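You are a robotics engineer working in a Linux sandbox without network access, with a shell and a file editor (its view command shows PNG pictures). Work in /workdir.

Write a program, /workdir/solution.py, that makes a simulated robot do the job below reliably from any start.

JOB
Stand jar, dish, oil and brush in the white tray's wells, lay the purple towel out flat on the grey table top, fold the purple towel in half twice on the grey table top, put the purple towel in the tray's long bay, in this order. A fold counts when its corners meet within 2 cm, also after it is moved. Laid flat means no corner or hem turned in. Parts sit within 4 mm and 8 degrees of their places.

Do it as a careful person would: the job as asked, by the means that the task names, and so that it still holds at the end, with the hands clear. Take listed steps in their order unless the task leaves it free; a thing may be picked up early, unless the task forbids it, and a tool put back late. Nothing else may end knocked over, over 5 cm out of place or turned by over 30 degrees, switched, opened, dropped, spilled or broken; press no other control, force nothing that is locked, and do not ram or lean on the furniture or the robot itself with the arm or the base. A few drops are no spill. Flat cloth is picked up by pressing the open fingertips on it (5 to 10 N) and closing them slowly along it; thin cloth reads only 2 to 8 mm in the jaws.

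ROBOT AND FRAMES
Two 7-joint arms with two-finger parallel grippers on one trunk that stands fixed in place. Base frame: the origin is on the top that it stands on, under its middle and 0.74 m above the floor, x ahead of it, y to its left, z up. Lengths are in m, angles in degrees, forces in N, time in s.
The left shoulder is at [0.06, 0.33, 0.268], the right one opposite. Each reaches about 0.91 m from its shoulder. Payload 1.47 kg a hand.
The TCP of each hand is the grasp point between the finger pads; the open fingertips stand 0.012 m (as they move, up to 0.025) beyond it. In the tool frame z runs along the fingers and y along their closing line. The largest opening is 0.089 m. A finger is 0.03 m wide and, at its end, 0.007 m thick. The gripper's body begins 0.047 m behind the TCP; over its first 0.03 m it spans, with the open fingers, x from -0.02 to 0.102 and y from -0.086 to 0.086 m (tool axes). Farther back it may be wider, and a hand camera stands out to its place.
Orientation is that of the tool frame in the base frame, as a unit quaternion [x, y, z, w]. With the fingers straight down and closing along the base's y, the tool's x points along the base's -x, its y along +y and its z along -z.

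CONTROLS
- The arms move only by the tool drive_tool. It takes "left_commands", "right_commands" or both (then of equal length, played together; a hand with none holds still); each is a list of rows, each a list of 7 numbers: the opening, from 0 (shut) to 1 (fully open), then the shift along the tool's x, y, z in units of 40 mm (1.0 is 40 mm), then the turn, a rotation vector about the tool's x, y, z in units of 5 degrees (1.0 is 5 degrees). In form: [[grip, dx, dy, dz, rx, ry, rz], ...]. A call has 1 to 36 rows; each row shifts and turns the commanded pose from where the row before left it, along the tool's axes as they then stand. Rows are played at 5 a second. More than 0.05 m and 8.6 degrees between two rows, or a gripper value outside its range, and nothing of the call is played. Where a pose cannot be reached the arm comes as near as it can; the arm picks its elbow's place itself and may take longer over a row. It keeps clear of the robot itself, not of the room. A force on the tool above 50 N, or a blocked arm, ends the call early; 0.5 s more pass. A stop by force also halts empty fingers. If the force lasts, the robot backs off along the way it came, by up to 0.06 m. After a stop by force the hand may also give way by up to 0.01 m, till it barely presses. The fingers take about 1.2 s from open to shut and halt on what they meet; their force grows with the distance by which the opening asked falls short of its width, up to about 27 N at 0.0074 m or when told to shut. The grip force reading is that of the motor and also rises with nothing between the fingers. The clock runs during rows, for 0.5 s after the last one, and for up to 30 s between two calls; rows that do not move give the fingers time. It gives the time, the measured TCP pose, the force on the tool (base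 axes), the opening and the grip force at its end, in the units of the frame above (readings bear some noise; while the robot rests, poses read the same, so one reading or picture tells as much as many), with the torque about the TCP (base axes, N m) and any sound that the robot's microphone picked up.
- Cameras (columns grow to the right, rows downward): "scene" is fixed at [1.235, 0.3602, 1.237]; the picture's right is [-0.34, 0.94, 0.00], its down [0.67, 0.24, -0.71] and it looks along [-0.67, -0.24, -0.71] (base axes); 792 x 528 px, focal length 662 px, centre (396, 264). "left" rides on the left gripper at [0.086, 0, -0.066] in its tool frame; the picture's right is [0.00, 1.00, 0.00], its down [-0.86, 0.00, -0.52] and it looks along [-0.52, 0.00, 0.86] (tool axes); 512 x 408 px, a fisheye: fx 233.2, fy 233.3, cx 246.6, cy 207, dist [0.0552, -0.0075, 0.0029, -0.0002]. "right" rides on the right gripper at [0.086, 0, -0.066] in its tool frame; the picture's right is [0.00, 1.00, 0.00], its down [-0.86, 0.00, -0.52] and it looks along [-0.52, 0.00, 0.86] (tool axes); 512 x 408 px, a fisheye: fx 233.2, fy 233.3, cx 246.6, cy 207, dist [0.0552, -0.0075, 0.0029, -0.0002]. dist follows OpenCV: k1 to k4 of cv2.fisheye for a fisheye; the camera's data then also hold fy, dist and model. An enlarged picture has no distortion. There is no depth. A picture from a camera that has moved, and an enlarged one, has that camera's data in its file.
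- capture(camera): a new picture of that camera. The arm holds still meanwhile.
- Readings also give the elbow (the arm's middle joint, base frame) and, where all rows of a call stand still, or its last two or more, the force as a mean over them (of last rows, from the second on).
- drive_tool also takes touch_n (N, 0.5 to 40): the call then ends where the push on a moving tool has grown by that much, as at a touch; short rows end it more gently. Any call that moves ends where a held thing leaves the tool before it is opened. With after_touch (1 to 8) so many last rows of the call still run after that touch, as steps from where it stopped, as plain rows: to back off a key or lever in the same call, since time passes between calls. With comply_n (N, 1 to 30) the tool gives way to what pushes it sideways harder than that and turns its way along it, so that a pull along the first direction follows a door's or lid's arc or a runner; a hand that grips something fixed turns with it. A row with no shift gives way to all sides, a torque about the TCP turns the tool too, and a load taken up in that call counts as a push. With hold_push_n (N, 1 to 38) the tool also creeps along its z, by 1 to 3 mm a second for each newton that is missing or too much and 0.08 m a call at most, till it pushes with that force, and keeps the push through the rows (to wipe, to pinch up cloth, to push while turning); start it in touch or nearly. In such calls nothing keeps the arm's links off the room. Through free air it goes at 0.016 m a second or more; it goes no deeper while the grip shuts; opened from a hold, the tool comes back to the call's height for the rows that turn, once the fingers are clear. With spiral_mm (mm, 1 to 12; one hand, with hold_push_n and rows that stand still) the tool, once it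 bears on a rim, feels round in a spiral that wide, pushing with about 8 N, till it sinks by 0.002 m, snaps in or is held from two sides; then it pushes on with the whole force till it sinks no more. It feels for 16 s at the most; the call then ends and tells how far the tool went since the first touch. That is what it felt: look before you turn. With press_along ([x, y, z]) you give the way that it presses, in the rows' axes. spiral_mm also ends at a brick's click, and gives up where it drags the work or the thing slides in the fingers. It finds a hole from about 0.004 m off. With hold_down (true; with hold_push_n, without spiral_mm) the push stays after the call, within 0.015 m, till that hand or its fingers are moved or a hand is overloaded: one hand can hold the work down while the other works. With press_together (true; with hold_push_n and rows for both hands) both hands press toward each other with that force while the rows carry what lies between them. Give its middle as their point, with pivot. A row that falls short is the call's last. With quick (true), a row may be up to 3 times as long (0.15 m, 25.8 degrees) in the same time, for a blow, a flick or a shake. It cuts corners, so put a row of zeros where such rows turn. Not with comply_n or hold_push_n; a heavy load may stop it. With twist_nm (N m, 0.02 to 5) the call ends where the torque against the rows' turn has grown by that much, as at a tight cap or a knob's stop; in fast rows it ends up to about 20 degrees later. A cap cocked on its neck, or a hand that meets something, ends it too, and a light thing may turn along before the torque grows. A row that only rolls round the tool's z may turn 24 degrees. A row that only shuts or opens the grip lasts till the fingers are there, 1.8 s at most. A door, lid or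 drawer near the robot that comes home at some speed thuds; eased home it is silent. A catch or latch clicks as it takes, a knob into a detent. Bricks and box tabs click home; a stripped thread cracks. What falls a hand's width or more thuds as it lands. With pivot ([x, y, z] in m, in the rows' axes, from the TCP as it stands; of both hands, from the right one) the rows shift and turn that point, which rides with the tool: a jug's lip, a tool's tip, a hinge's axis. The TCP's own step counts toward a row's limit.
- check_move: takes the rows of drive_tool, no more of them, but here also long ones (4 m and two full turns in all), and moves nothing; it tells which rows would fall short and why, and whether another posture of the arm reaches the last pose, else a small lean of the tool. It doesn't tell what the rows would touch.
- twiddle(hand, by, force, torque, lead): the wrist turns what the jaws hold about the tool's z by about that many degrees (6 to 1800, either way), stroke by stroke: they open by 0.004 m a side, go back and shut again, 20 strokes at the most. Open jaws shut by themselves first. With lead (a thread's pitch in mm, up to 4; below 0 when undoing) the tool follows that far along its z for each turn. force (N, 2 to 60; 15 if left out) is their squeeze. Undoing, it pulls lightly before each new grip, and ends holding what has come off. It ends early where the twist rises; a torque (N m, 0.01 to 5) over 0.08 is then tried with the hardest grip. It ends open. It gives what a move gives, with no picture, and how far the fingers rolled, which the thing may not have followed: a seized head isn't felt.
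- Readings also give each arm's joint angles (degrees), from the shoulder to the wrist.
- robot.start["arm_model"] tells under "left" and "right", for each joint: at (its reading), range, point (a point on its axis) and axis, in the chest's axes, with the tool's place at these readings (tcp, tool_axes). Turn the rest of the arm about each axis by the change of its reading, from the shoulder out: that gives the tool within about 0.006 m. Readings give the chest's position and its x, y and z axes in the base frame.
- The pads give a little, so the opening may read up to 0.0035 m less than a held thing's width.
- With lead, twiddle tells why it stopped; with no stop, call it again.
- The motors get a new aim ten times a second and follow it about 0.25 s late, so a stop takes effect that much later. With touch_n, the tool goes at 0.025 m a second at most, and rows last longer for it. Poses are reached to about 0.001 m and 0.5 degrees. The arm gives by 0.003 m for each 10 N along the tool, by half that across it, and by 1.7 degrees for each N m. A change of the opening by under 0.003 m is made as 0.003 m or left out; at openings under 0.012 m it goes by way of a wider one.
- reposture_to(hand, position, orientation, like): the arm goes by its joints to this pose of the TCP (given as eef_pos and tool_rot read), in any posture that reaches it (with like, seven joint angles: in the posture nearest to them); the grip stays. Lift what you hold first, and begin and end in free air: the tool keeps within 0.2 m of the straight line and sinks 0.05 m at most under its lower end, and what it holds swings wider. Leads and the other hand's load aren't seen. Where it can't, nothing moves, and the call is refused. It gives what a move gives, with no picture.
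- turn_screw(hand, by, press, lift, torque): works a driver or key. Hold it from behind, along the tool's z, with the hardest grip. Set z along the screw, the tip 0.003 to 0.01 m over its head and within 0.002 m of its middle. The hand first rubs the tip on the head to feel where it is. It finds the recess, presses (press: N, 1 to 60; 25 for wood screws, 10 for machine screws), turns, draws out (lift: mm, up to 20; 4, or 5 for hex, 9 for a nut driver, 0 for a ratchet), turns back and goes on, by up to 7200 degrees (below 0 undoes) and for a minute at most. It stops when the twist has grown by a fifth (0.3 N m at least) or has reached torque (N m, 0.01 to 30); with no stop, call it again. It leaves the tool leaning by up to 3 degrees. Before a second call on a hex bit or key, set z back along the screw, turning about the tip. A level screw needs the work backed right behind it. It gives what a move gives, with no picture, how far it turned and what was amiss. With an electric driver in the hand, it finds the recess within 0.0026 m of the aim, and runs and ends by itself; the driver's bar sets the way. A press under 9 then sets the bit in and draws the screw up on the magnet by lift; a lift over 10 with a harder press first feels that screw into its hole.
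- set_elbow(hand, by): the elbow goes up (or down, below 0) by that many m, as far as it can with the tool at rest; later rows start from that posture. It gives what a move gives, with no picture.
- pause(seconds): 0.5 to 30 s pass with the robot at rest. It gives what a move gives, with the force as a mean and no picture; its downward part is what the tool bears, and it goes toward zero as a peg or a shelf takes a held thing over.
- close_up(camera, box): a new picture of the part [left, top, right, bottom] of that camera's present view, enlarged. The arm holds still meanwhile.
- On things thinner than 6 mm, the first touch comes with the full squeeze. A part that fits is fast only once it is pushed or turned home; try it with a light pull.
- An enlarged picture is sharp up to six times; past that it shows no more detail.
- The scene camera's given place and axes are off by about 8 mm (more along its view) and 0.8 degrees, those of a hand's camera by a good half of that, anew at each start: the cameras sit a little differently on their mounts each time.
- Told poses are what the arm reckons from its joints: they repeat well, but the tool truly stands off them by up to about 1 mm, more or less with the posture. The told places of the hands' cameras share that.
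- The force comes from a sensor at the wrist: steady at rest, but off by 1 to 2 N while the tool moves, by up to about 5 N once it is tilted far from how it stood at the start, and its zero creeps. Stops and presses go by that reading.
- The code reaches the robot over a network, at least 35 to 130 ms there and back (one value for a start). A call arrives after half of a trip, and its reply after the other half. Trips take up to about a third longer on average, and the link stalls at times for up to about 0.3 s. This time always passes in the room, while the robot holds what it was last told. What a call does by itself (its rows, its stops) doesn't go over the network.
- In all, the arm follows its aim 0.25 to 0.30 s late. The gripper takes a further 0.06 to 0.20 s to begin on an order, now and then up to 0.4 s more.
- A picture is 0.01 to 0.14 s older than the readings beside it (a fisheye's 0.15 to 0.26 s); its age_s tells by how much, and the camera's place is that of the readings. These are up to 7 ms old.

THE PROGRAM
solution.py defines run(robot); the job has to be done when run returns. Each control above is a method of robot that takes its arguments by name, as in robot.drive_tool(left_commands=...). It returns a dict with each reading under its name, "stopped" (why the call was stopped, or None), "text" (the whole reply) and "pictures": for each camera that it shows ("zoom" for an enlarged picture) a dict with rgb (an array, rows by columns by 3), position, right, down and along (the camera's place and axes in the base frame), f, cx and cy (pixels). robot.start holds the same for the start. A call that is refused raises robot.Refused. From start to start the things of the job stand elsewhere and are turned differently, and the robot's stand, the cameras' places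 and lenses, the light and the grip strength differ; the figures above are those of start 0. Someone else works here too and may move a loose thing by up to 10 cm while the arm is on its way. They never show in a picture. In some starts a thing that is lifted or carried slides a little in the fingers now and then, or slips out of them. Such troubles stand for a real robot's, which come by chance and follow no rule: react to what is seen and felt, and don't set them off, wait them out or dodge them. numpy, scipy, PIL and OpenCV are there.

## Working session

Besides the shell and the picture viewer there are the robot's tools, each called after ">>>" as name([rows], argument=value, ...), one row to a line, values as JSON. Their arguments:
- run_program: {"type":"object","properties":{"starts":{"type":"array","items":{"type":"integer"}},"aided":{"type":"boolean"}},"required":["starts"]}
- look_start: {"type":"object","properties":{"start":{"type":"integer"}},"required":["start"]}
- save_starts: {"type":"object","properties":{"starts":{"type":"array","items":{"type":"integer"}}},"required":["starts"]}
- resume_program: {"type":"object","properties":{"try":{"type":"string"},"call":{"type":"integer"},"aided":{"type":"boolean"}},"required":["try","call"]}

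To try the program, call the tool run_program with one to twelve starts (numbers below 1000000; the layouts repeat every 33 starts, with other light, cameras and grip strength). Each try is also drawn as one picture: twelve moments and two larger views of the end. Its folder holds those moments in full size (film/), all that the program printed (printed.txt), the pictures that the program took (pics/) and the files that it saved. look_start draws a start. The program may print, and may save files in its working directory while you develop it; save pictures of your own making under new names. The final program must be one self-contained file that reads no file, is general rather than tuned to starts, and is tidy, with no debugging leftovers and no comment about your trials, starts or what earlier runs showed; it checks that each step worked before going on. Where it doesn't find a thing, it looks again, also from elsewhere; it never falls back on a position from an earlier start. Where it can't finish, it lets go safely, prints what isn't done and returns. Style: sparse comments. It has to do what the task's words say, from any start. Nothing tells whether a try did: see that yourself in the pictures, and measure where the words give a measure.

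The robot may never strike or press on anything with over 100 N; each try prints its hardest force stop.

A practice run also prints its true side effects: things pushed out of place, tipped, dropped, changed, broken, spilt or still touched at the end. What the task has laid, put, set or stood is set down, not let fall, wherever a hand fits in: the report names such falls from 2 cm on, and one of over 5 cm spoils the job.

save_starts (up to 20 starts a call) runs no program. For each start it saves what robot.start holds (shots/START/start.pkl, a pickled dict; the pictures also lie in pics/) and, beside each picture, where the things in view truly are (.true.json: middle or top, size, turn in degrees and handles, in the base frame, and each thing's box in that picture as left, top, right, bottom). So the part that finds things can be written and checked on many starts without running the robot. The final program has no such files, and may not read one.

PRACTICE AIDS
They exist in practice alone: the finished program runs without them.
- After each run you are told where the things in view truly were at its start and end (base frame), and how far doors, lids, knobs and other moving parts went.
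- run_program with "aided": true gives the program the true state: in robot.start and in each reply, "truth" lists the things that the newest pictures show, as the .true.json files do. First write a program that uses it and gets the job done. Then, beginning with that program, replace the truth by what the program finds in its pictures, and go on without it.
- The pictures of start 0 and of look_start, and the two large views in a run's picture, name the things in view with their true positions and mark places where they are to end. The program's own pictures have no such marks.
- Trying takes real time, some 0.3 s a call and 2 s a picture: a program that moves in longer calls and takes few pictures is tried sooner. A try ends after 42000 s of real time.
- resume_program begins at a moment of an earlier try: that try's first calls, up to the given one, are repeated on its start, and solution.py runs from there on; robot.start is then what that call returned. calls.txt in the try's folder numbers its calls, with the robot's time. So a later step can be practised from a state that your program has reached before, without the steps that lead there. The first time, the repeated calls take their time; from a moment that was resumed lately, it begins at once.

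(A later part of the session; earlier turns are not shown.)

```bash
cd /workdir && cat dev/mk.sh dev/motion.py dev/cam.py
```

```text
#!/bin/bash
cd /workdir; cat "$@" > solution.py; python3 -c "import ast;ast.parse(open('solution.py').read())"; date
import numpy as np
import cv2
from scipy import ndimage
from scipy.optimize import least_squares
from scipy.spatial.transform import Rotation

HANDS = ("left", "right")
SHOULDER = {"left": np.array([0.06, 0.33]), "right": np.array([0.06, -0.33])}
FULL_OPEN = 0.0887
ELBOW_BACK = -0.115  # a screen stands right behind the table
UP = np.array([0.0, 0.0, 1.0])


class Failed(Exception):
    pass


# ---------------------------------------------------------------- geometry

def vec(*a):
    return np.array(a, float)


def unit(v):
    return np.asarray(v, float) / (np.linalg.norm(v) + 1e-12)


def at(xy, z):
    return vec(xy[0], xy[1], z)


def bearing(v):
    return float(np.degrees(np.arctan2(v[1], v[0])))


def way(deg):
    return vec(np.cos(np.radians(deg)), np.sin(np.radians(deg)))


def wrap(deg):
    return (deg + 180.0) % 360.0 - 180.0


def perp(v):
    return vec(-v[1], v[0])


def turn(rotvec):
    return Rotation.from_rotvec(rotvec).as_matrix()


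def tool(heading, lean=0.0, toward=0.0):
    """Fingers down with the camera side at `heading`, then the tips swung by `lean` to `toward`."""
    c, s = way(heading)
    upright = np.array([[c, s, 0], [s, -c, 0], [0, 0, -1.0]])
    return turn(np.radians(lean) * at(-perp(way(toward)), 0)) @ upright


def split(R):
    """The heading and the swing (a level rotation vector) that make up a tool orientation."""
    axis = np.cross(-UP, R[:, 2])
    swing = unit(axis) * np.arctan2(np.linalg.norm(axis), -R[2, 2])
    return bearing((turn(-swing) @ R)[:, 0]), swing


def tip_reach(width):
    """How far the fingertips stand beyond the TCP at this opening."""
    return float(np.interp(width, [0, 0.013, 0.026, 0.04, 0.062, 0.075, 0.089],
                           [0.0245, 0.0251, 0.025, 0.0241, 0.0205, 0.017, 0.0123]))


# ---------------------------------------------------------------- arms

def plain_posture(hand, p, R):
    """The joint angles that reach a pose with the elbow upright, and how many degrees they have to spare."""
    z = R[:, 2]
    head = p - 0.247 * z - at(SHOULDER[hand], 0.268)
    upper, fore = 0.2977, 0.3512
    crank = unit(at(head, 0) - z * (at(head, 0) @ z))
    for _ in range(6):
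        wrist = head - 0.076 * crank
        out = at(unit(wrist[:2]), 0)
        reach = np.linalg.norm(wrist)
        span = np.clip(reach, 0.06, 0.648)
        rise = np.arctan2(wrist @ out, wrist[2]) - np.arccos((upper ** 2 + span ** 2 - fore ** 2) / (2 * upper * span))
        j2 = np.degrees(rise) - 10.2
        j4 = 202.9 - np.degrees(np.arccos((upper ** 2 + fore ** 2 - span ** 2) / (2 * upper * fore)))
        c, s = way(180 - j2 - j4)
        forearm, under = s * out - c * UP, -c * out - s * UP
        change = unit(forearm - z * (forearm @ z)) - crank
        crank = unit(crank + 0.75 * change)
    side = 1 if hand == "right" else -1
    j5 = side * np.degrees(np.arctan2(z @ np.cross(UP, out), z @ under))
    j6 = np.degrees(np.arccos(np.clip(forearm @ z, -1, 1)))
    j7 = side * np.degrees(np.arctan2(np.cross(crank, R[:, 0]) @ z, crank @ R[:, 0]))
    elbow_x = SHOULDER[hand][0] + upper * np.sin(rise) * out[0]
    spare = min(177 - j4, j6 - 12, 150 - j6, 110 - abs(j5), 170 - abs(j7),
                (0.635 - reach) * 400, (elbow_x - ELBOW_BACK) * 400, 40 - 1000 * np.linalg.norm(change))
    return [float(x) for x in (side * bearing(out), j2, 0, j4, j5, j6, j7)], spare


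def in_reach(hand, p, R):
    return plain_posture(hand, p, R)[1] > 0


def other_hand(hand):
    return HANDS[hand == "left"]


def nearer_hand(xy):
    return "left" if xy[1] > 0.05 else "right"


def radial(hand, xy):
    return bearing(np.asarray(xy)[:2] - SHOULDER[hand])


def handy(hand, xy, z):
    """The nearest place to this one that the upright tool reaches with ease."""
    d = np.asarray(xy)[:2] - SHOULDER[hand]
    return at(SHOULDER[hand] + unit(d) * np.clip(np.linalg.norm(d), 0.29, 0.70 - 0.28 * max(z - 0.05, 0)), z)


def between(hand, a, b):
    """Poses on the line from a to b, and their whole turn; it takes the way round that the last joint allows."""
    (p0, R0), (p1, R1) = a, b
    (h0, s0), (h1, s1) = split(R0), split(R1)
    az0, az1 = radial(hand, p0), radial(hand, p1)
    sweep = wrap(h1 - h0) if abs(wrap(h1 - h0)) < 20 else wrap(az1 - az0) + wrap(h1 - az1) - wrap(h0 - az0)
    angle = abs(sweep) + np.degrees(np.linalg.norm(s1 - s0))
    return (lambda t: (p0 + t * (p1 - p0), turn(s0 + t * (s1 - s0)) @ tool(h0 + t * sweep))), angle


def arc(hand, a, b, bulge=0.0):
    """Poses from a to b that go round the shoulder rather than past it."""
    line = between(hand, a, b)[0]
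    r0, r1 = (np.linalg.norm(p[:2] - SHOULDER[hand]) for p, _ in (a, b))
    az0, az1 = radial(hand, a[0]), radial(hand, b[0])
    poses = []
    for t in np.linspace(0, 1, 13)[1:]:
        p, R = line(t)
        r = r0 + t * (r1 - r0) + bulge * np.sin(np.pi * t ** 0.7)
        poses.append((at(SHOULDER[hand] + r * way(az0 + t * wrap(az1 - az0)), p[2]), R))
    return poses


def best_arc(hand, a, b):
    """The arc that suits the arm best, and the degrees that it has to spare."""
    arcs = [arc(hand, a, b, bulge) for bulge in (0, 0.05, 0.1, 0.16)]
    spares = [min(6, *(plain_posture(hand, p + UP * 0.08, R)[1] for p, R in poses)) for poses in arcs]
    return arcs[int(np.argmax(spares))], max(spares)


class Arms:
    def __init__(self, robot):
        self.robot = robot
        self.state = dict(robot.start)
        self.opening = {h: min(robot.start[h + "_grip_width"], FULL_OPEN) for h in HANDS}

    def call(self, name, **args):
        reply = getattr(self.robot, name)(**args)
        self.state.update({k: v for k, v in reply.items() if k != "pictures"})
        return reply

    def pos(self, hand):
        return np.array(self.state[hand + "_eef_pos"], float)

    def rot(self, hand):
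        return Rotation.from_quat(self.state[hand + "_tool_rot"]).as_matrix()

    def width(self, hand):
        return self.state[hand + "_grip_width"]

    def force(self, hand):
        return np.array(self.state[hand + "_wrist_force"], float)

    def rows(self, paths, speed, spin=7.5):
        """paths: hand -> waypoints (position, orientation[, opening]), the same number for each hand."""
        pose = {h: (self.pos(h), self.rot(h)) for h in paths}
        opening = dict(self.opening)
        rows = {h: [] for h in paths}
        for k in range(len(next(iter(paths.values())))):
            legs, n = {}, 1
            for h in paths:
                p, R = paths[h][k][:2]
                legs[h], angle = between(h, pose[h], (np.asarray(p, float), R))
                n = max(n, int(np.ceil(np.linalg.norm(p - pose[h][0]) / (speed / 5) - 0.05)),
                        int(np.ceil(angle / spin)))
            for h in paths:
                first = opening[h]
                opening[h] = paths[h][k][2] if len(paths[h][k]) > 2 else first
                for i in range(1, n + 1):
                    (p0, R0), (p, R) = pose[h], legs[h](i / n)
                    grip = np.clip((first + (opening[h] - first) * i / n) / FULL_OPEN, 0, 1)
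                    spun = Rotation.from_matrix(R0.T @ R).as_rotvec(degrees=True)
                    rows[h].append([float(x) for x in (grip, *(R0.T @ (p - p0) / 0.04), *(spun / 5))])
                    pose[h] = (p, R)
        return rows

    def play(self, rows, **options):
        """Plays the rows; returns why they were stopped, or None."""
        n = len(next(iter(rows.values())))
        for i in range(0, n, 36):
            reply = self.call("drive_tool", **{h + "_commands": r[i:i + 36] for h, r in rows.items()}, **options)
            for h, r in rows.items():
                self.opening[h] = r[i:i + 36][-1][0] * FULL_OPEN
            if reply["stopped"]:
                return reply["stopped"]
        return None

    def follow(self, paths, speed=0.22, **options):
        return self.play(self.rows(paths, speed), **options)

    def go(self, hand, p, R=None, opening=None, speed=0.22, **options):
        point = (p, self.rot(hand) if R is None else R) + (() if opening is None else (opening,))
        return self.follow({hand: [point]}, speed, **options)

    def fingers(self, openings, steps=1, rest=0, **options):
        rows = {}
        for h, w in openings.items():
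            ramp = list(np.linspace(self.opening[h], w, steps + 1)[1:]) + [w] * rest
            rows[h] = [[float(np.clip(x / FULL_OPEN, 0, 1))] + [0.0] * 6 for x in ramp]
        return self.play(rows, **options)

    def settle(self, hand, p, R):
        """Goes to a pose in free air by the joints, into the plain elbow-up posture."""
        quat = Rotation.from_matrix(R).as_quat()
        self.call("reposture_to", hand=hand, position=[float(x) for x in p],
                  orientation=[float(x) for x in quat], like=plain_posture(hand, p, R)[0])

    def travel(self, hand, p, R, opening=None, clear=0.2):
        """Rises above what stands on the table, crosses over and comes down to a pose."""
        here = self.pos(hand)
        if here[2] < clear - 0.02:
            self.go(hand, at(here, clear), speed=0.18)
        over = at(p, max(p[2], clear))
        self.settle(hand, over, R)
        if over[2] > p[2] or (opening is not None and abs(opening - self.opening[hand]) > 0.003):
            self.go(hand, p, R, opening)
        self.confirm(hand, p, R)

    def confirm(self, hand, p, R, within=0.006):
        off = Rotation.from_matrix(self.rot(hand).T @ R).magnitude()
        if np.linalg.norm(self.pos(hand) - p) > within or off > np.radians(4):
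            raise Failed(f"the {hand} hand did not reach its place")


# ---------------------------------------------------------------- cameras

CAMERA = vec(0.086, 0.0, -0.066)


class View:
    """A picture with its camera; `fix` (turn, shift in the camera's axes) corrects the told mounting."""

    def __init__(self, pic, fix=np.zeros(6), hand=None):
        self.hand = hand
        self.cache = {}
        self.rgb = np.asarray(pic["rgb"])
        self.f = vec(pic["f"], pic.get("fy", pic["f"]))
        self.centre = vec(pic["cx"], pic["cy"]) - 0.5
        self.dist = np.asarray(pic["dist"], float) if pic.get("model") == "fisheye" else None
        u, _, vt = np.linalg.svd(np.array([pic["right"], pic["down"], pic["along"]], float).T)
        self.told = (u @ vt, np.array(pic["position"], float))
        self.mount(fix)

    def mount(self, fix):
        self.fix = np.array(fix)
        self.axes = self.told[0] @ turn(fix[:3])
        self.origin = self.told[1] + self.told[0] @ fix[3:]

    def _bend(self, t):
        return t * (1 + sum(k * t ** (2 * i + 2) for i, k in enumerate(self.dist)))

    def project(self, points):
        c = (np.asarray(points, float) - self.origin) @ self.axes
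        if self.dist is None:
            flat = c[..., :2] / np.maximum(c[..., 2:], 1e-4)
        else:
            r = np.linalg.norm(c[..., :2], axis=-1, keepdims=True) + 1e-12
            flat = c[..., :2] / r * self._bend(np.minimum(np.arctan2(r, c[..., 2:]), 1.6))
        return flat * self.f + self.centre

    def rays(self, pixels):
        flat = (np.asarray(pixels, float) - self.centre) / self.f
        if self.dist is None:
            c = np.concatenate([flat, np.ones_like(flat[..., :1])], -1)
        else:
            r = np.linalg.norm(flat, axis=-1, keepdims=True) + 1e-12
            table = np.linspace(0, 1.6, 400)
            t = np.interp(r, self._bend(table), table)
            c = np.concatenate([flat / r * np.sin(t), np.cos(t)], -1)
        return c / np.linalg.norm(c, axis=-1, keepdims=True) @ self.axes.T

    def on_plane(self, pixels, z):
        d = self.rays(pixels)
        return self.origin + d * (z - self.origin[2]) / np.minimum(d[..., 2:], -1e-3)

    def sees(self, points, margin=0):
        uv = self.project(points)
        h, w = self.rgb.shape[:2]
        ok = (uv > margin).all(-1) & (uv[..., 0] < w - 1 - margin) & (uv[..., 1] < h - 1 - margin)
        return ok if self.dist is None else ok & (np.linalg.norm(uv - self.centre, axis=-1) < 255 - margin)

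    def behind_hand(self, points):
        """Whether the camera's own gripper may stand in the line of sight."""
        if self.hand is None:
            return np.zeros(np.shape(points)[:-1], bool)
        R, width = self.hand
        d = (np.asarray(points) - self.origin) @ R
        x, y = (CAMERA[k] + d[..., k] / np.maximum(d[..., 2], 1e-4) * (tip_reach(width) - CAMERA[2]) for k in (0, 1))
        return (x < -0.07) | ((x < 0.023) & (np.abs(y) > width / 2 - 0.006))

    def light(self):
        if "light" not in self.cache:
            self.cache["light"] = np.log(self.rgb.astype(np.float32).mean(2) + 30)
        return self.cache["light"]

    def sample(self, points, image=None):
        uv = self.project(points).astype(np.float32)
        return cv2.remap(self.rgb if image is None else image, uv[..., 0], uv[..., 1], cv2.INTER_LINEAR)


class Grid:
    """A level raster over the table: rows run along x, columns along y."""

    def __init__(self, low, high, cell):
        self.low, self.cell = vec(*low[:2]), cell
        self.shape = tuple(np.ceil((vec(*high[:2]) - self.low) / cell).astype(int))

    def points(self, z):
        i, j = np.indices(self.shape)
        return np.dstack([self.low[0] + i * self.cell, self.low[1] + j * self.cell, np.full(self.shape, z)])

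    def metres(self, cols_rows):
        return self.low + np.asarray(cols_rows, float)[..., ::-1] * self.cell

    def cells(self, xy):
        return ((np.asarray(xy)[..., :2] - self.low) / self.cell)[..., ::-1]
```

```bash
cd /workdir && cat dev/tray.py dev/colours.py dev/things.py
```

```text
# ---------------------------------------------------------------- tray

TRAY_HALF = vec(0.100, 0.175)
TRAY_TOP = 0.018
PLATE_TOP = 0.017
BAY_FLOOR = 0.004
BAY = (vec(-0.095, -0.169), vec(0.095, 0.097))
WELLS = {"jar": (-0.065, 0.133, 0.026), "dish": (-0.009, 0.133, 0.019),
         "oil": (0.036, 0.133, 0.014), "brush": (0.076, 0.133, 0.0115)}


def on_tray(pose, xy):
    """Tray coordinates (wells towards +y) to the table's; a pose is x, y and a turn."""
    xy = np.asarray(xy, float)
    return pose[:2] + xy[..., :1] * way(pose[2]) + xy[..., 1:2] * perp(way(pose[2]))


def off_tray(pose, xy):
    d = np.asarray(xy, float)[..., :2] - pose[:2]
    return np.stack([d @ way(pose[2]), d @ perp(way(pose[2]))], -1)


def tray_edges(wells):
    """Rows of x, y, z, the normal towards the darker side, and 1 on a well's brim."""
    edges = []
    for n in (vec(1, 0), vec(0, 1), vec(-1, 0), vec(0, -1)):
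        half = abs(perp(n) @ TRAY_HALF) - 0.02
        edges += [(*(n * TRAY_HALF + perp(n) * s), TRAY_TOP, *n, 0) for s in np.arange(-half, half, 0.005)]
    for x, y, r in (WELLS[name] for name in wells):
        edges += [(*(vec(x, y) + r * way(a)), PLATE_TOP, *-way(a), 1) for a in np.arange(0, 360, 0.18 / r)]
    return np.array(edges)


def spot_tray(view, wells, turned=None):
    """A rough pose of the tray and how well its outline stands out there."""
    grid = Grid((0.0, -0.25), (0.75, 0.72), 0.003)
    points = grid.points(TRAY_TOP)
    light = cv2.GaussianBlur(view.sample(points, view.light()), (0, 0), 1.0)
    usable = ndimage.binary_erosion(view.sees(points, 3), iterations=3)
    slope = [np.clip(g * usable / 0.06, -1, 1).astype(np.float32) for g in np.gradient(light)]
    slope = [cv2.GaussianBlur(g, (0, 0), 1.0) for g in slope]
    edges, half = tray_edges(wells), 70
    best = (-np.inf, None)
    for angle in np.arange(0, 360, 2.0) if turned is None else turned + np.arange(-80, 81, 2.0):
        pose = vec(0, 0, angle)
        i, j = np.round(on_tray(pose, edges[:, :2]) / grid.cell).astype(int).T + half
        score = 0
        for g, n in zip(slope, on_tray(pose, edges[:, 3:5]).T):
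            pattern = np.zeros((2 * half + 1,) * 2, np.float32)
            pattern[i, j] = -n / len(edges)
            score = score + cv2.filter2D(g, -1, pattern, borderType=cv2.BORDER_CONSTANT)
        _, top, _, where = cv2.minMaxLoc(score)
        if top > best[0]:
            best = (top, vec(*grid.metres(where), wrap(angle)))
    return best[1], best[0]


def trace_tray(view, pose, edges, reach):
    """The pixels where the picture shows these edges, looked for along their normals."""
    spots, normals = on_tray(pose, edges[:, :2]), on_tray(pose, edges[:, 3:5]) - pose[:2]
    steps = np.linspace(-reach, reach, 41)
    line = np.dstack([spots[:, None] + steps[:, None] * normals[:, None], np.repeat(edges[:, 2:3], 41, 1)])
    profile = view.sample(line, view.light())
    drop = -ndimage.gaussian_filter1d(profile, 0.0006 / (steps[1] - steps[0]) + 0.5, axis=1, order=1, mode="nearest")
    rows = np.arange(len(edges))
    k = np.argmax(drop * np.exp(-0.7 * (steps / reach) ** 2), axis=1).clip(1, 39)
    a, b, c = (drop[rows, k + d] for d in (-1, 0, 1))
    shift = np.clip((a - c) / (2 * np.minimum(a - 2 * b + c, -1e-9)), -1, 1) * (steps[1] - steps[0])
    found = line[rows, k] + np.column_stack([normals * shift[:, None], 0 * shift])
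    skyline = (edges[:, 5] > 0) | (((spots - view.origin[:2]) * normals).sum(1) > -0.01)
    sharp = b / (steps[1] - steps[0]) > 12
    keep = skyline & sharp & (k > 1) & (k < 39) & view.sees(found, 4) & ~view.behind_hand(found)
    return view.project(found[keep]), edges[keep]


def fit_tray(views, pose, wells, calibrate=False):
    """Refines the tray's pose, and if asked the camera's mounting; also gives the share of edges met."""
    edges = tray_edges(wells)
    x = np.concatenate([pose, np.zeros(2), views[0].fix])
    prior = vec(0, 0, 0, 1500, 1500, 120, 120, 120, 150, 150, 100)
    free = len(x) if calibrate else 5

    def misses(part):
        y = np.concatenate([part, x[free:]])
        out = []
        for view, (pixels, e) in zip(views, traced):
            view.mount(y[5:])
            off = ((off_tray(y[:3], view.on_plane(pixels, e[:, 2:3])) - e[:, :2]) * e[:, 3:5]).sum(1)
            out.append((off - y[3:5][e[:, 5].astype(int)]) / 0.0004)
        return np.concatenate(out + [(y * prior)[3:free]])

    for reach in (0.016, 0.009, 0.005, 0.003, 0.002):
        rough = reach > 0.006
        traced = [trace_tray(v, x[:3], edges[edges[:, 5] == 0] if rough else edges, reach) for v in views]
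        if sum(len(e) for _, e in traced) < 40:
            return pose, views[0].fix, 0.0
        x[:free] = least_squares(misses, x[:free], loss="cauchy", f_scale=reach / 0.002,
                                 x_scale=np.where(np.arange(free) == 2, 0.3, 0.002)).x
        met = np.sum(np.abs(misses(x[:free])[:3 - free]) < 2.5)
    return vec(x[0], x[1], wrap(x[2])), x[5:], met / (len(edges) * len(views))


# ---------------------------------------------------------------- colours

# Shades of each material against the table's grey: log red/green, log blue/green, log brightness, their spreads.
SHADES = {
    "table": [(0, 0, 0.02, .016, .014, .13), (0.01, 0, -0.5, .025, .02, .35)],
    "white": [(0.12, -0.06, 0.1, .05, .02, .2), (0.05, -0.03, 0.3, .03, .02, .13)],
    "board": [(0.26, -0.05, 0.05, .06, .018, .25), (0.20, -0.03, 0.24, .03, .014, .1)],
    "towel": [(0.32, 0.42, -0.6, .09, .13, .5), (0.37, 0.51, -0.13, .04, .06, .16)],
    "black": [(0.18, -0.05, -1.7, .1, .11, .27), (0.05, -0.03, -1.45, .045, .04, .33)],
    "gold": [(0.34, -0.55, -0.75, .035, .06, .22), (0.34, -0.43, -0.4, .11, .07, .22)],
    "blue": [(-0.12, 0.15, -0.2, .05, .03, .18), (-0.01, 0.11, -0.13, .06, .028, .16)],
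    "amber": [(0.49, -0.85, -0.6, .09, .17, .23), (0.33, -1.06, -0.22, .05, .1, .13), (0.25, -0.8, -0.05, .045, .15, .14)],
    "copper": [(0.47, -0.24, -0.64, .04, .033, .19), (0.53, -0.2, -0.42, .12, .03, .19), (0.33, -0.15, -0.37, .06, .035, .3)],
    "bristle": [(0.21, 0.02, -0.05, .04, .022, .25), (0.14, 0.01, 0.3, .03, .017, .12)],
}


def tints(rgb):
    r, g, b = np.moveaxis(np.log(np.asarray(rgb, np.float32) + 12), -1, 0)
    return np.stack([r - g, b - g, (r + g + b) / 3], -1)


def table_grey(view, tray):
    points = Grid(TABLE[0], TABLE[1], 0.006).points(0)
    bare = view.sees(points, 3) & ~view.behind_hand(points)
    bare &= (np.abs(off_tray(tray, points)) > TRAY_HALF + 0.01).any(-1)
    tint = tints(view.sample(points))[bare]
    tint = tint[(np.abs(tint[:, :2]) < 0.17).all(1) & (tint[:, 2] > 3.8)]
    return np.median(tint, axis=0) if len(tint) > 30 else vec(0, 0, 4.9)


def classify(view, tray):
    """Gives the view, for each material, a map of the chance that a pixel shows it."""
    tint = (tints(cv2.GaussianBlur(view.rgb, (0, 0), 0.8)) - table_grey(view, tray)).astype(np.float32)
    like = {}
    for name, shades in SHADES.items():
        like[name] = sum((1 + (((tint - s[:3]) / s[3:]) ** 2).sum(-1) / 8) ** -5.5 / s[3:].prod()
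                         for s in np.array(shades, np.float32)) / len(shades)
    total = sum(like.values())
    view.purple = np.minimum(tint[..., 0] / 0.36, tint[..., 1] / 0.48)
    view.chance = {name: (x / total).astype(np.float32) for name, x in like.items()}
    return view


def tints(rgb):
    r, g, b = np.moveaxis(np.log(np.asarray(rgb, np.float32) + 12), -1, 0)
    return np.stack([r - g, b - g, (r + g + b) / 3], -1)


def table_grey(view, tray):
    points = Grid(TABLE[0], TABLE[1], 0.006).points(0)
    bare = view.sees(points, 3) & ~view.behind_hand(points)
    bare &= (np.abs(off_tray(tray, points)) > TRAY_HALF + 0.01).any(-1)
    tint = tints(view.sample(points))[bare]
    tint = tint[(np.abs(tint[:, :2]) < 0.17).all(1) & (tint[:, 2] > 3.8)]
    return np.median(tint, axis=0) if len(tint) > 30 else vec(0, 0, 4.9)


def classify(view, tray):
    """Gives the view, for each material, a map of the chance that a pixel shows it."""
    tint = (tints(cv2.GaussianBlur(view.rgb, (0, 0), 0.8)) - table_grey(view, tray)).astype(np.float32)
    like = {}
    for name, shades in SHADES.items():
        like[name] = sum((1 + (((tint - s[:3]) / s[3:]) ** 2).sum(-1) / 8) ** -5.5 / s[3:].prod()
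                         for s in np.array(shades, np.float32)) / len(shades)
    total = sum(like.values())
    view.chance = {name: (x / total).astype(np.float32) for name, x in like.items()}
    return view


# ---------------------------------------------------------------- the small things

TABLE = (vec(-0.16, -0.64), vec(0.615, 0.54))
BOARD_TOP = 0.006

# Outlines from the foot up: height, radius and the materials that may show on the way to that point.
OUTLINES = {
    "jar": [(0, 0, None), (0, .025, None), (.026, .025, "white"), (.038, .025, "gold"), (.038, 0, "gold")],
    "dish": [(0, 0, None), (0, .018, "blue"), (.030, .018, "blue bristle"), (.030, .012, "blue bristle"),
             (.030, 0, "blue")],
    "oil": [(0, 0, None), (0, .0125, "amber gold"), (.015, .013, "amber gold"), (.035, .013, "amber gold label"),
            (.043, .013, "amber gold"), (.048, .0077, "amber gold"), (.060, .0077, "black"), (.061, .005, "black"),
            (.076, .005, "black"), (.076, 0, "black")],
    "brush": [(0, 0, None), (0, .0105, "copper"), (.040, .0105, "copper"), (.063, .0145, "bristle"),
              (.072, .011, "bristle"), (.076, 0, "bristle")],
}
GRIP_BANDS = {"jar": (0.006, 0.036, 0.05), "dish": (0.005, 0.029, 0.036),
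              "oil": (0.006, 0.042, 0.026), "brush": (0.004, 0.038, 0.021)}
SEAT_GRIP = {"jar": 0.04, "dish": 0.0405, "oil": 0.045, "brush": 0.055}
HOVER = 0.09
MARKS = {"jar": ("gold", 0.035, 0.02), "dish": ("blue", 0.015, 0.015),
         "oil": ("amber", 0.023, 0.012), "brush": ("copper", 0.02, 0.01)}


class Thing:
    """A thing that is round about its axis; a pose is its foot and the direction to its top."""

    def __init__(self, name):
        self.name, self.foot, self.axis, self.views, self.staged = name, None, UP, [], False
        outline = OUTLINES[name]
        self.rings = np.array([o[:2] for o in outline])
        self.height, self.radius = self.rings.max(0)
        skin, self.paints = [], []
        for (h0, r0, _), (h1, r1, paint) in zip(outline, outline[1:]):
            length, pitch = np.hypot(h1 - h0, r1 - r0), self.radius / 6 + 0.001
            n = int(length / pitch) + 1
            for t in (np.arange(n) + 0.5) / n:
                r, m = r0 + t * (r1 - r0), int(2 * np.pi * (r0 + t * (r1 - r0)) / pitch) + 2
                for c, s in way((np.arange(m) + 0.38 * len(skin)) * 360 / m).T:
                    normal = vec(c * (h1 - h0), s * (h1 - h0), r0 - r1) / length
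                    skin.append((r * c, r * s, h0 + t * (h1 - h0), *normal, r / m * length / n))
                    self.paints.append(paint)
        self.skin, self.paints = np.array(skin), np.array(self.paints, object)

    @property
    def middle(self):
        return self.foot + self.axis * self.height / 2

    @property
    def stands(self):
        return self.axis[2] > 0.8

    @staticmethod
    def frames(axes):
        a = np.cross(axes, vec(0.7, 0.1, 0.71))
        a /= np.linalg.norm(a, axis=-1, keepdims=True)
        return np.stack([a, np.cross(axes, a), axes], -2)

    def points(self):
        return self.foot + self.skin[:, :3] @ self.frames(self.axis)

    def distance(self, points):
        d = points - self.foot
        h = d @ self.axis
        off = np.sqrt(np.maximum((d * d).sum(-1) - h * h, 0)) - np.interp(h, *self.rings[1:np.argmax(self.rings[:, 0]) + 1].T)
        beyond = np.maximum(-h, h - self.height)
        return np.where((off > 0) & (beyond > 0), np.hypot(off, beyond), np.maximum(off, beyond))

    def shown(self, view):
        """The share of the thing that is in a picture's open view."""
        return np.mean(view.sees(self.points(), 1) & ~view.behind_hand(self.points()))

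    def lowest(self, feet, axes):
        rise = axes[..., 2:]
        return feet[..., 2] + (self.rings[:, 0] * rise - self.rings[:, 1] * np.sqrt(1.000001 - rise ** 2)).min(-1)

    def match(self, views, feet, axes, thin=1):
        """For each pose, from -1 to 1, how well the pictures show the thing's colours where they ought to be."""
        frames = self.frames(axes)
        hit, whole = np.zeros(len(feet)), 0.0
        for paint in sorted(set(self.paints) - {None}):
            skin = self.skin[self.paints == paint][::thin]
            points, normals = feet[:, None] + skin[:, :3] @ frames, skin[:, 3:6] @ frames
            for view in views:
                if paint not in view.cache:
                    shown = sum(view.chance[m] if m != "label" else 0.6 * view.chance["white"] for m in paint.split())
                    view.cache[paint] = cv2.GaussianBlur(2 * shown - 1, (0, 0), 1.0)
                to_eye = view.origin - feet - axes * self.height / 2
                to_eye /= np.linalg.norm(to_eye, axis=1, keepdims=True)
                area = np.maximum(np.einsum("nkd,nd->nk", normals, to_eye), 0) * skin[:, 6]
                open_view = view.sees(points, 1) & ~view.behind_hand(points)
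                hit += (area * open_view * view.sample(points, view.cache[paint])).sum(1)
                whole += skin[:, 6].sum() * 0.28
        return hit / whole

    def refine(self, views, foot, axis, floor=(0.0, TRAY_TOP), reach=0.005, rounds=9, upright=False):
        """The best pose near this one that rests between two heights, and its match."""
        random = np.random.default_rng(0)
        mean = np.concatenate([foot + axis * self.height / 2, axis])
        spread = vec(reach, reach, reach / 2, *[0 if upright else reach * 25] * 3)
        for k in range(rounds):
            x = mean + spread * random.standard_normal((60, 6)) * (np.arange(60) > 0)[:, None]
            x[:, 3:] /= np.linalg.norm(x[:, 3:], axis=1, keepdims=True)
            low = self.lowest(x[:, :3] - x[:, 3:] * self.height / 2, x[:, 3:])
            x[:, 2] += np.clip(low, *floor) - low
            fit = self.match(views, x[:, :3] - x[:, 3:] * self.height / 2, x[:, 3:], 2 if k < rounds - 3 else 1)
            best = x[np.argsort(-fit)[:8]]
            mean, spread = best.mean(0), 0.45 * spread + 0.55 * best.std(0)
        axis = unit(mean[3:])
        if axis[2] > 0.85 and not upright:
            level = self.refine(views, mean[:3] - UP * self.height / 2, UP, floor, 0.002, 5, True)
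            if level[2] > fit.max() - 0.025 or self.height > 0.05:
                return level
        return mean[:3] - axis * self.height / 2, axis, float(fit.max())

    def search(self, views):
        """The best pose anywhere on the table, and its match."""
        material, mark, size = MARKS[self.name]
        grid = Grid(TABLE[0], TABLE[1], 0.003)
        ways = [UP] + [at(way(a), 0) for a in range(0, 360, 15)]
        found = []
        for axes, z in ((np.array(ways[:1]), mark + 0.003), (np.array(ways[1:]), self.radius)):
            points = grid.points(z)
            seen = [v.sees(points, 1) & ~v.behind_hand(points) for v in views]
            votes = sum(v.sample(points, v.chance[material]) * s for v, s in zip(views, seen)) / (sum(seen) + 0.5)
            votes = cv2.GaussianBlur(votes, (0, 0), 0.6 * size / grid.cell)
            peaks = np.argwhere((votes == ndimage.maximum_filter(votes, 9)) & (votes > max(0.08, 0.35 * votes.max())))
            shifts = np.array([(x, y, 0) for x in (-0.006, 0, 0.006) for y in (-0.006, 0, 0.006)])
            tried = []
            for i, j in sorted(peaks, key=lambda p: -votes[p[0], p[1]])[:5]:
                turned = np.repeat(axes, len(shifts), 0)
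                feet = points[i, j] + np.tile(shifts, (len(axes), 1)) - turned * mark
                fit = self.match(views, feet, turned, 3)
                tried.append((fit.max(), feet[fit.argmax()], turned[fit.argmax()]))
            for _, foot, axis in sorted(tried, key=lambda t: -t[0])[:2]:
                foot, axis, fit = self.refine(views, foot, axis)
                found.append((foot, axis, fit - (0.15 if axis[2] < 0.8 and self.height < 0.05 else 0)))
        return max(found, key=lambda f: f[2], default=(None, UP, -1.0))
```

```bash
cd /workdir && cat dev/grips.py dev/towel.py dev/job1.py
```

```text
# ---------------------------------------------------------------- grips

def box_points(low, high, step):
    axes = [np.linspace(a, b, int(np.ceil((b - a) / step)) + 1) for a, b in zip(low, high)]
    points = np.stack(np.meshgrid(*axes), -1).reshape(-1, 3)
    return points[(np.isclose(points, low) | np.isclose(points, high)).any(1)]


HAND_BODY = np.vstack([box_points(*b) for b in (
    ((-0.02, -0.053, -0.08), (0.032, 0.053, -0.047), 0.014), ((-0.038, -0.053, -0.16), (0.039, 0.053, -0.08), 0.027),
    ((-0.058, -0.018, -0.12), (-0.038, 0.018, -0.085), 0.02), ((0.077, -0.014, -0.102), (0.114, 0.014, -0.068), 0.015),
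    ((-0.04, -0.04, -0.3), (0.04, 0.04, -0.16), 0.04))])


def finger_points(width):
    half, tip = width / 2, tip_reach(width)
    knuckle = vec(0, 0.053 + 0.42 * width, -0.04 - 0.33 * width)
    link = np.linspace(vec(0, half + 0.013, tip - 0.045), knuckle, 5)
    one = np.vstack([box_points((-0.016, half, tip - 0.012), (0.016, half + 0.007, tip), 0.008),
                     box_points((-0.016, half, tip - 0.045), (0.016, half + 0.013, tip - 0.012), 0.013)]
                    + [link + vec(x, 0, 0) for x in (-0.018, 0, 0.018)])
    return np.vstack([one, one * vec(1, -1, 1)])


class Room:
    """What a hand has to keep clear of."""

    grid = Grid(TABLE[0], TABLE[1], 0.004)

    def __init__(self):
        self.board = np.zeros(self.grid.shape, bool)
        self.cloth = np.zeros(self.grid.shape, bool)
        self.things = {name: Thing(name) for name in WELLS}

    def learn(self, views):
        for mask, material, z in ((self.board, "board", BOARD_TOP), (self.cloth, "towel", 0.015)):
            points = self.grid.points(z)
            seen = [v.sees(points, 2) & ~v.behind_hand(points) for v in views]
            votes = sum(v.sample(points, v.chance[material]) * s for v, s in zip(views, seen))
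            mask[sum(seen) > 0] = (votes > 0.45 * sum(seen))[sum(seen) > 0]
            mask[:] = ndimage.binary_opening(mask, iterations=2)
        self.board[:] = filled_hull(self.board)

    def survey(self, tray):
        """Prepares the heights of what lies flat, and the distances from the towel's edge."""
        spots = off_tray(tray, self.grid.points(0))
        self.floor = BOARD_TOP * ndimage.binary_dilation(self.board)
        self.floor[(np.abs(spots) < TRAY_HALF + 0.004).all(-1)] = TRAY_TOP
        self.floor[((spots > BAY[0] + 0.004) & (spots < BAY[1] - 0.004)).all(-1)] = BAY_FLOOR
        self.off_cloth = self.grid.cell * (ndimage.distance_transform_edt(~self.cloth) if self.cloth.any() else 99)
        self.off_cloth = self.off_cloth - self.grid.cell * ndimage.distance_transform_edt(self.cloth)

    def read(self, layer, points):
        j, i = np.moveaxis(np.round(self.grid.cells(points)).astype(int), -1, 0)
        return layer[i.clip(0, layer.shape[0] - 1), j.clip(0, layer.shape[1] - 1)]

    def above_floor(self, points):
        return (points[..., 2] - self.read(self.floor, points)).min(-1)

    def gaps(self, points, but=None):
        """How far these points stay from anything rigid, and from the towel."""
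        rigid = [np.linalg.norm(points[..., :2] - s, axis=-1) - np.where(points[..., 2] < 0.02, 0.065, 0.052)
                 for s in SHOULDER.values()]
        rigid += [t.distance(points) for t in self.things.values() if t.foot is not None and t is not but]
        inside = self.read(self.off_cloth, points)
        soft = np.maximum(inside, points[..., 2] - np.clip(0.015 - inside, 0.015, 0.055))
        return np.min(rigid, axis=(0, -1)), soft.min(-1)


def filled_hull(mask):
    labels, n = ndimage.label(ndimage.binary_closing(mask, iterations=8))
    if n == 0:
        return mask
    part = np.argwhere(mask & (labels == 1 + np.argmax(np.bincount(labels.ravel())[1:])))
    box = cv2.boxPoints(cv2.minAreaRect(part[:, ::-1].astype(np.float32)))
    return cv2.fillConvexPoly(np.zeros(mask.shape, np.uint8), np.round(box).astype(np.int32), 1) > 0


class Grip:
    """A hand's pose on a thing, with the thing's foot and axis in the tool's frame once it is held."""

    def __init__(self, hand, thing, p, R, opening, over_foot=0.0, score=0.0):
        self.hand, self.thing, self.p, self.R, self.opening = hand, thing, p, R, opening
        self.over_foot, self.score = over_foot, score
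        self.axis = unit((thing.axis @ R) * vec(1, 0, 1))
        self.foot = ((thing.middle - p) @ R) * vec(1, 0, 1) - self.axis * thing.height / 2

    def pose_for(self, foot, axis, heading):
        """The tool's pose that brings the thing to a place; the axis lies in the heading's upright plane."""
        now = np.arctan2(axis[:2] @ way(heading), axis[2])
        lean = np.degrees(np.arctan2(self.axis[0], -self.axis[2]) - now)
        R = tool(heading, wrap(lean), heading)
        return foot - R @ self.foot, R


def plan_grip(room, hand, thing, near=None):
    """The best grip, if asked close to an earlier one; those count more that let the thing be stood up."""
    low, high, width = GRIP_BANDS[thing.name]
    band = thing.foot + np.linspace(low, high, 16)[:, None] * thing.axis
    shifts = np.array([(u, 0, v) for u in np.arange(-0.015, 0.016, 0.003) for v in np.arange(-0.034, 0.016, 0.002)])
    shut = np.vstack([HAND_BODY, finger_points(width)])
    first = bearing(thing.axis) if not thing.stands else radial(hand, thing.foot)
    found = []
    for heading in first + np.arange(0, 360, 10):
        for lean in (0, 8, -8, 15, -15, 22, -22, 29, -29, 35, -35, 42, -42, 50, 57, 64):
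            R = tool(heading, lean, heading)
            skew = abs(R[:, 1] @ thing.axis)
            pitch = np.degrees(np.arccos(-R[:, 2] @ thing.axis))
            if near and Rotation.from_matrix(near.R.T @ R).magnitude() > 0.3:
                continue
            if skew > 0.37 or plain_posture(hand, band[8] - 0.012 * R[:, 2], R)[1] < -4:
                continue
            p = band.mean(0) + shifts @ R.T
            seen = (band - p[:, None]) @ R
            held = ((np.abs(seen[..., 0]) < 0.015) & (np.abs(seen[..., 2] - 0.003) < 0.021)).mean(1) * (high - low)
            above = (p - thing.foot) @ thing.axis + (shut @ (thing.axis @ R)).min()
            palm = ((thing.points() @ R[:, 2]).min() - p @ R[:, 2]) + 0.047
            ok = (held > 0.009) & (p[:, 2] + (shut @ R[2]).min() > 0.002) & (palm > 0.005)
            worth = np.minimum(held, 0.024) * 600 - 150 * np.abs(seen[:, 8, 0]) + 18 * (above > 0.003)
            for k in np.flatnonzero(ok)[np.argsort(-worth[ok])]:
                if room.above_floor(p[k] + shut @ R.T) > 0.0015:
                    found.append((worth[k] - 12 * skew - (pitch / 40) ** 2 - abs(lean) / 30, p[k], R, above[k], skew))
                    break
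    best = None
    for worth, p, R, above, skew in sorted(found, key=lambda f: -f[0]):
        if best and worth < best.score:
            break
        spare = min(plain_posture(hand, p + UP * z, R)[1] for z in (0, HOVER))
        for play in (0.022, 0.012) if spare > 0 else ():
            opening = min(2 * thing.radius + play + skew * thing.height / 2, FULL_OPEN)
            rigid, soft = room.gaps(p + np.vstack([HAND_BODY, finger_points(opening)]) @ R.T, thing)
            score = worth - 100 * (0.022 - play) - max(0.014 - rigid, 0) * 900 - max(0.006 - soft, 0) * 500
            score -= max(10 - spare, 0) * 0.8
            if rigid > 0.002 and (not best or score > best.score):
                best = Grip(hand, thing, p, R, opening, above, score)
    return best


def plan_place(room, grip, upright):
    """A free spot in the middle of the table, to stand the held thing on or to lay it down the handy way round."""
    hand, thing = grip.hand, grip.thing
    hull = np.vstack([HAND_BODY, finger_points(grip.opening)])
    options = []
    for spot in (vec(x, y) for x in np.arange(0.24, 0.53, 0.04) for y in np.arange(-0.18, 0.11, 0.04)):
        around = np.array([at(spot + r * way(a), 0.005) for a in range(0, 360, 30) for r in (0, 0.03, 0.055)])
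        free = min(*room.gaps(around, thing), 0.04)
        if free < 0.005 or room.above_floor(around) < 0.004 or not in_reach("left", at(spot, 0.15), tool(0)):
            continue
        for heading in radial(hand, spot) + np.arange(-160, 161, 20):
            axis = UP if upright else unit(at(way(heading) * np.sign(grip.axis[0]), 0))
            askew = 0 if upright else abs(wrap(bearing(axis) - radial(hand, spot)))
            foot = at(spot, 0) if upright else at(spot, thing.radius) - axis * thing.height / 2
            p, R = grip.pose_for(foot, axis, heading)
            spare = min(plain_posture(hand, p + UP * z, R)[1] for z in (0, HOVER))
            score = 400 * free + min(spare, 15) / 3 - 12 * np.linalg.norm(spot - (0.42, -0.04)) - askew / 12
            score -= abs(wrap(heading - split(grip.R)[0])) / 90
            if spare > 3:
                options.append((score, p, R, foot, axis))
    best = (-np.inf, None)
    for score, p, R, foot, axis in sorted(options, key=lambda o: -o[0])[:150]:
        score -= 900 * max(0.02 - min(room.gaps(p + hull @ R.T, thing)), -room.above_floor(p + hull @ R.T), 0)
        if score > best[0] and best_arc(hand, (grip.p, grip.R), (p, R))[1] > 0:
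            best = (score, (p, R, foot, axis))
    if best[1] is None:
        raise Failed(f"there is no free spot for the {thing.name}")
    return best[1]


# ---------------------------------------------------------------- the towel

SHORT, LONG = 0.275, 0.415
LAYOUT = vec(0.44, 0.0)
CORNER_IN = 0.024


class Corner:
    def __init__(self, p, edges, flaw):
        self.p, self.edges, self.flaw = p, edges, flaw

    def edge_to(self, goal):
        """Of the corner's two edges the one that leads towards a place, and its normal into the cloth."""
        along, other = sorted(self.edges, key=lambda e: -e @ (goal[:2] - self.p))
        return along, perp(along) * np.sign(perp(along) @ other)


class Shape:
    """The towel's outline as pictures show it."""

    grid = Grid((0.0, -0.72), (0.72, 0.6), 0.0015)

    def __init__(self, views, z):
        self.views, self.z = views, z
        points = self.grid.points(z)
        seen = [v.sees(points, 2) & ~v.behind_hand(points) for v in views]
        purple = np.min([np.where(s, v.sample(points, v.purple), 9) for v, s in zip(views, seen)], axis=0)
        mask = ndimage.binary_opening((purple > 0.5) & (purple < 9), iterations=2)
        contours = cv2.findContours(mask.astype(np.uint8), cv2.RETR_EXTERNAL, cv2.CHAIN_APPROX_NONE)[0]
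        contour = max(contours, key=cv2.contourArea, default=np.zeros((1, 1, 2), np.int32))
        self.mask = cv2.fillPoly(np.zeros(mask.shape, np.uint8), [contour], 1) > 0
        self.area = self.mask.sum() * self.grid.cell ** 2
        self.whole = self.area > 0.008 and (purple < 9)[ndimage.binary_dilation(self.mask, iterations=3)].all()
        line = ndimage.gaussian_filter1d(self.grid.metres(contour[:, 0]), 1.0, axis=0, mode="wrap")
        length = np.r_[0, np.cumsum(np.linalg.norm(np.diff(line, axis=0), axis=1))]
        self.line = np.column_stack([np.interp(np.arange(0, length[-1] + 1e-6, 0.002), length, c) for c in line.T])
        self.middle = self.grid.metres(np.argwhere(self.mask).mean(0)[::-1])

    def covers(self, xy):
        j, i = np.moveaxis(np.round(self.grid.cells(xy)).astype(int), -1, 0)
        return self.mask[i.clip(0, self.mask.shape[0] - 1), j.clip(0, self.mask.shape[1] - 1)]

    def corners(self):
        """Places where two straight edges meet about squarely, the cleanest first."""
        line, n = self.line, len(self.line)
        found = []
        for i in range(n):
            sides = [line[(i + s * np.arange(4, 23)) % n] for s in (1, -1)]
            a, b = (unit(s[-1] - s[0]) for s in sides)
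            if abs(a @ b) > 0.75 or not self.covers(line[i] + 0.012 * unit(a + b)):
                continue
            tip = sides[0][0] + a * ((sides[1][0] - sides[0][0]) @ perp(b)) / (a @ perp(b))
            bend = sum(np.abs((s - s[0]) @ perp(e)).max() for s, e in zip(sides, (a, b)))
            flaw = abs(a @ b) / 0.4 + np.linalg.norm(tip - line[i]) / 0.006 + bend / 0.005
            found.append(Corner((tip + line[i]) / 2, (a, b), flaw))
        best = []
        for corner in sorted(found, key=lambda c: c.flaw):
            if all(np.linalg.norm(corner.p - c.p) > 0.035 for c in best):
                best.append(corner)
        return best

    def frame(self):
        """The middle, short way, long way (towards +y) and size of the rectangle around the outline."""
        middle, size, angle = cv2.minAreaRect(self.line.astype(np.float32))
        long_way = perp(way(angle)) if size[0] < size[1] else way(angle)
        long_way = long_way * np.copysign(1, long_way[1])
        return vec(*middle), -perp(long_way), long_way, np.sort(size)

    def quad(self):
        """The outline's four outermost points: near and far at the right end, far and near at the left."""
        _, short_way, long_way, _ = self.frame()
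        return np.array([self.line[np.argmax(self.line @ (a * short_way + b * long_way))]
                         for a, b in ((-1, -1), (1, -1), (1, 1), (-1, 1))])

    def sides(self):
        quad = self.quad()
        return np.linalg.norm(np.roll(quad, -1, 0) - quad, axis=1)

    def dent(self):
        """How far the outline strays from the straight lines between its outermost points."""
        quad = self.quad().astype(np.float32)
        return max(abs(cv2.pointPolygonTest(quad, (float(x), float(y)), True)) for x, y in self.line)

    def is_flat(self):
        return self.whole and np.abs(self.sides() - (SHORT, LONG) * 2).max() < 0.013 and self.dent() < 0.013

    def long_edge(self):
        """The best pair of corners that seem to share a long edge, the left one first."""
        pairs = []
        corners = [c for c in self.corners() if c.flaw < 3]
        for a in corners:
            for b in corners:
                span = np.linalg.norm(b.p - a.p)
                if a.p[1] - b.p[1] > 0.15 and 0.34 < span < LONG + 0.015:
                    (ea, na), (eb, nb) = a.edge_to(b.p), b.edge_to(a.p)
                    aim = min(ea @ (b.p - a.p), eb @ (a.p - b.p)) / span
                    if aim > 0.88 and na @ nb > 0.6:
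                        pairs.append((a.flaw + b.flaw + 40 * (LONG - span) + 15 * (1 - aim), a, b))
        return [pair[1:] for pair in sorted(pairs, key=lambda p: p[0])]


class Pinch:
    """Takes an edge of the towel: one finger pins the cloth, the other sweeps the edge up against it."""

    # plies: how far in it pins, opening, width of the fold, height of the cloth, greatest lean
    SIZES = {1: (0.030, 0.048, 0.008, 0.004, 20), 2: (0.036, 0.054, 0.012, 0.008, 30), 4: (0.036, 0.06, 0.014, 0.015, 20)}

    def __init__(self, edge, inward, heading, plies=1):
        self.inward, self.heading, self.plies = inward, heading, plies
        self.depth, self.opening, self.fold, self.pile, self.lean = self.SIZES[plies]
        self.edge, self.spot = edge, edge + inward * self.depth
        self.held = self.spot - inward * self.fold / 2

    @classmethod
    def at_corner(cls, hand, corner, goal):
        along, inward = corner.edge_to(goal)
        heading = bearing(along)
        if abs(wrap(heading - radial(hand, corner.p))) > 135:
            heading += 180
        return cls(corner.p + along * CORNER_IN, inward, heading)

    def pose(self, opening, height=0.001):
        """Leans so that the outer fingertip runs on the table while the inner one rests on the cloth."""
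        opening = max(opening, self.fold)
        lean = min(np.degrees(np.arcsin(min(1, self.pile / (opening + 0.007)))), self.lean)
        R = tool(self.heading, lean, bearing(self.inward))
        pin = at(self.spot, (opening + 0.007) * np.sin(np.radians(lean)) + height)
        return pin - R[:, 1] * np.sign(R[:2, 1] @ self.inward) * opening / 2 - R[:, 2] * tip_reach(opening), R

    def possible(self, hand):
        outer = self.spot - self.inward * (self.opening + 0.004)
        return (np.all(outer < TABLE[1]) and np.all(outer > TABLE[0])
                and all(in_reach(hand, *self.pose(w, z)) for w, z in ((0, 0), (self.opening, 0), (self.opening, 0.1))))


def tips_at(xy, z, R):
    """The pose that has the shut fingertips at a place."""
    return at(xy, z) - R[:, 2] * 0.025, R


# ---------------------------------------------------------------- the job

PARK = {"left": vec(0.27, 0.62, 0.3), "right": vec(0.27, -0.62, 0.3)}
TRAY_ASIDE = vec(0.41, 0.42, -90.0)
TURNING_PLACE = vec(0.41, 0.3)


class Eyes(Arms):
    """The arms with their cameras."""

    def __init__(self, robot):
        super().__init__(robot)
        self.fix = {h: np.zeros(6) for h in HANDS}

    def shot(self, hand, target=None, half=100):
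        if target is None:
            pic = self.call("capture", camera=hand)["pictures"][hand]
        else:
            d = self.rot(hand).T @ (target - self.pos(hand)) - CAMERA
            across = vec(d[1], d @ vec(-0.857, 0, -0.515))
            middle = vec(250, 205) + 240 * unit(across) * np.arctan2(np.linalg.norm(across), d @ vec(-0.515, 0, 0.857))
            middle = np.clip(middle, half, vec(511, 407) - half)
            box = [int(x) for x in (*(middle - half), *(middle + half))]
            pic = self.call("close_up", camera=hand, box=box)["pictures"]["zoom"]
        return View(pic, self.fix[hand], (self.rot(hand), self.width(hand)))

    def use(self, hand):
        """Gets the other hand out of the way, unless it holds something."""
        if self.opening[other_hand(hand)] > 0:
            self.park(other_hand(hand))

    def look(self, hand, xy, z, heading, target=None, half=130):
        """A picture from over a place, enlarged around a target."""
        self.use(hand)
        p = handy(hand, xy, z)
        heading = radial(hand, p) + np.clip(wrap(heading - radial(hand, p)), -150, 150)
        self.travel(hand, p, tool(heading), FULL_OPEN, clear=min(z, 0.2))
        self.fingers({hand: FULL_OPEN})
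        return self.shot(hand, target, half)

    def park(self, hand):
        if np.linalg.norm(self.pos(hand) - PARK[hand]) > 0.02:
            self.travel(hand, PARK[hand], tool(radial(hand, PARK[hand])))


class TrayWork(Eyes):
    def __init__(self, robot):
        super().__init__(robot)
        self.tray = None
        self.empty_wells = list(WELLS)

    def find_tray(self):
        """Looks where the tray was last, then around; gives the picture that showed it."""
        near = [] if self.tray is None else [(self.tray[:2], 0.3, wrap(2 * self.tray[2]) / 2)]
        around = [((0.38, 0.28), 0.36, 0), ((0.38, 0.2), 0.36, 80), ((0.38, 0.36), 0.36, -80), ((0.36, 0.05), 0.36, 0)]
        for xy, z, heading in near + around:
            view = self.look("left", xy, z, heading)
            pose, score = spot_tray(view, self.empty_wells, None if len(self.empty_wells) > 2 else self.tray[2])
            pose, _, met = fit_tray([view], pose, self.empty_wells)
            if score > 0.4 and met > (0.5 if self.fix["left"].any() else 0.1):
                self.tray = pose
                return view
        raise Failed("the tray is nowhere to be seen")

    def calibrate(self, hand):
        """Works out how the hand's camera sits on its mount, from the tray seen from several sides."""
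        for _ in range(3):
            middle = handy(hand, self.tray, 0.3)[:2]
            out = radial(hand, middle)
            side = perp(way(out))
            stops = [(middle - 0.07 * side, 0.27, out + 90), (middle, 0.19, out), (middle + 0.07 * side, 0.27, out - 90),
                     (middle - 0.04 * way(out), 0.31, out + 140)]
            views = [self.look(hand, *stop) for stop in stops]
            pose, fix, met = fit_tray(views, self.tray, self.empty_wells, calibrate=True)
            if met > 0.6:
                self.fix[hand] = fix
                self.tray = pose if hand == "left" else self.tray
                return
            self.find_tray()
        raise Failed("the tray's outline does not fit the pictures")

    def tray_route(self, goal):
        """Poses that lead to the goal; large turns are made where there is room."""
        start, swing = self.tray, wrap(goal[2] - self.tray[2])
        end = vec(goal[0], goal[1], start[2] + swing)
        stops = [start, end]
        if abs(swing) > 10:
            stops[1:1] = [at(TURNING_PLACE, start[2]), at(TURNING_PLACE, end[2])]
        route = [start]
        for a, b in zip(stops, stops[1:]):
            n = int(max(np.linalg.norm(b[:2] - a[:2]) / 0.014, abs(b[2] - a[2]) / 4.5)) + 1
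            route += [a + (b - a) * k / n for k in range(1, n + 1)]
        return route

    def move_tray(self, goal, sides=(1, -1)):
        """Slides the tray by its rim; gives the pose in which it was first taken hold of."""
        taken_at = None
        for _ in range(8):
            self.find_tray()
            if np.linalg.norm(self.tray[:2] - goal[:2]) < 0.004 and abs(wrap(self.tray[2] - goal[2])) < 1.5:
                return self.tray if taken_at is None else taken_at
            route = self.tray_route(goal)
            options = []
            for side in sides:
                for along in (-0.03, -0.07, 0.03):
                    for flip in (90, -90):
                        path = [(at(on_tray(q, (side * 0.0977, along)), 0.031), tool(q[2] + flip)) for q in route]
                        spare = np.minimum.accumulate([plain_posture("left", *q)[1] for q in path])
                        n = int(np.sum(spare > 0))
                        if n > 1 and in_reach("left", at(path[0][0], 0.15), path[0][1]):
                            options.append((n + min(spare[n - 1], 10) / 20 - abs(along + 0.03), path[:n]))
            if not options:
                raise Failed("the tray's rim is out of reach")
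            path = max(options, key=lambda o: o[0])[1]
            p, R = path[0]
            self.travel("left", at(p, 0.075), R, 0.02, clear=0.15)
            if not self.go("left", p, R, touch_n=4):
                self.fingers({"left": 0}, rest=1)
                if 0.002 < self.width("left") < 0.008:
                    taken_at = self.tray if taken_at is None else taken_at
                    self.follow({"left": path[1:]}, 0.08)
                    self.tray = route[len(path) - 1]
                self.fingers({"left": 0.02}, rest=1)
            self.go("left", at(self.pos("left"), 0.15), speed=0.15)
        raise Failed("the tray would not go to its place")
```

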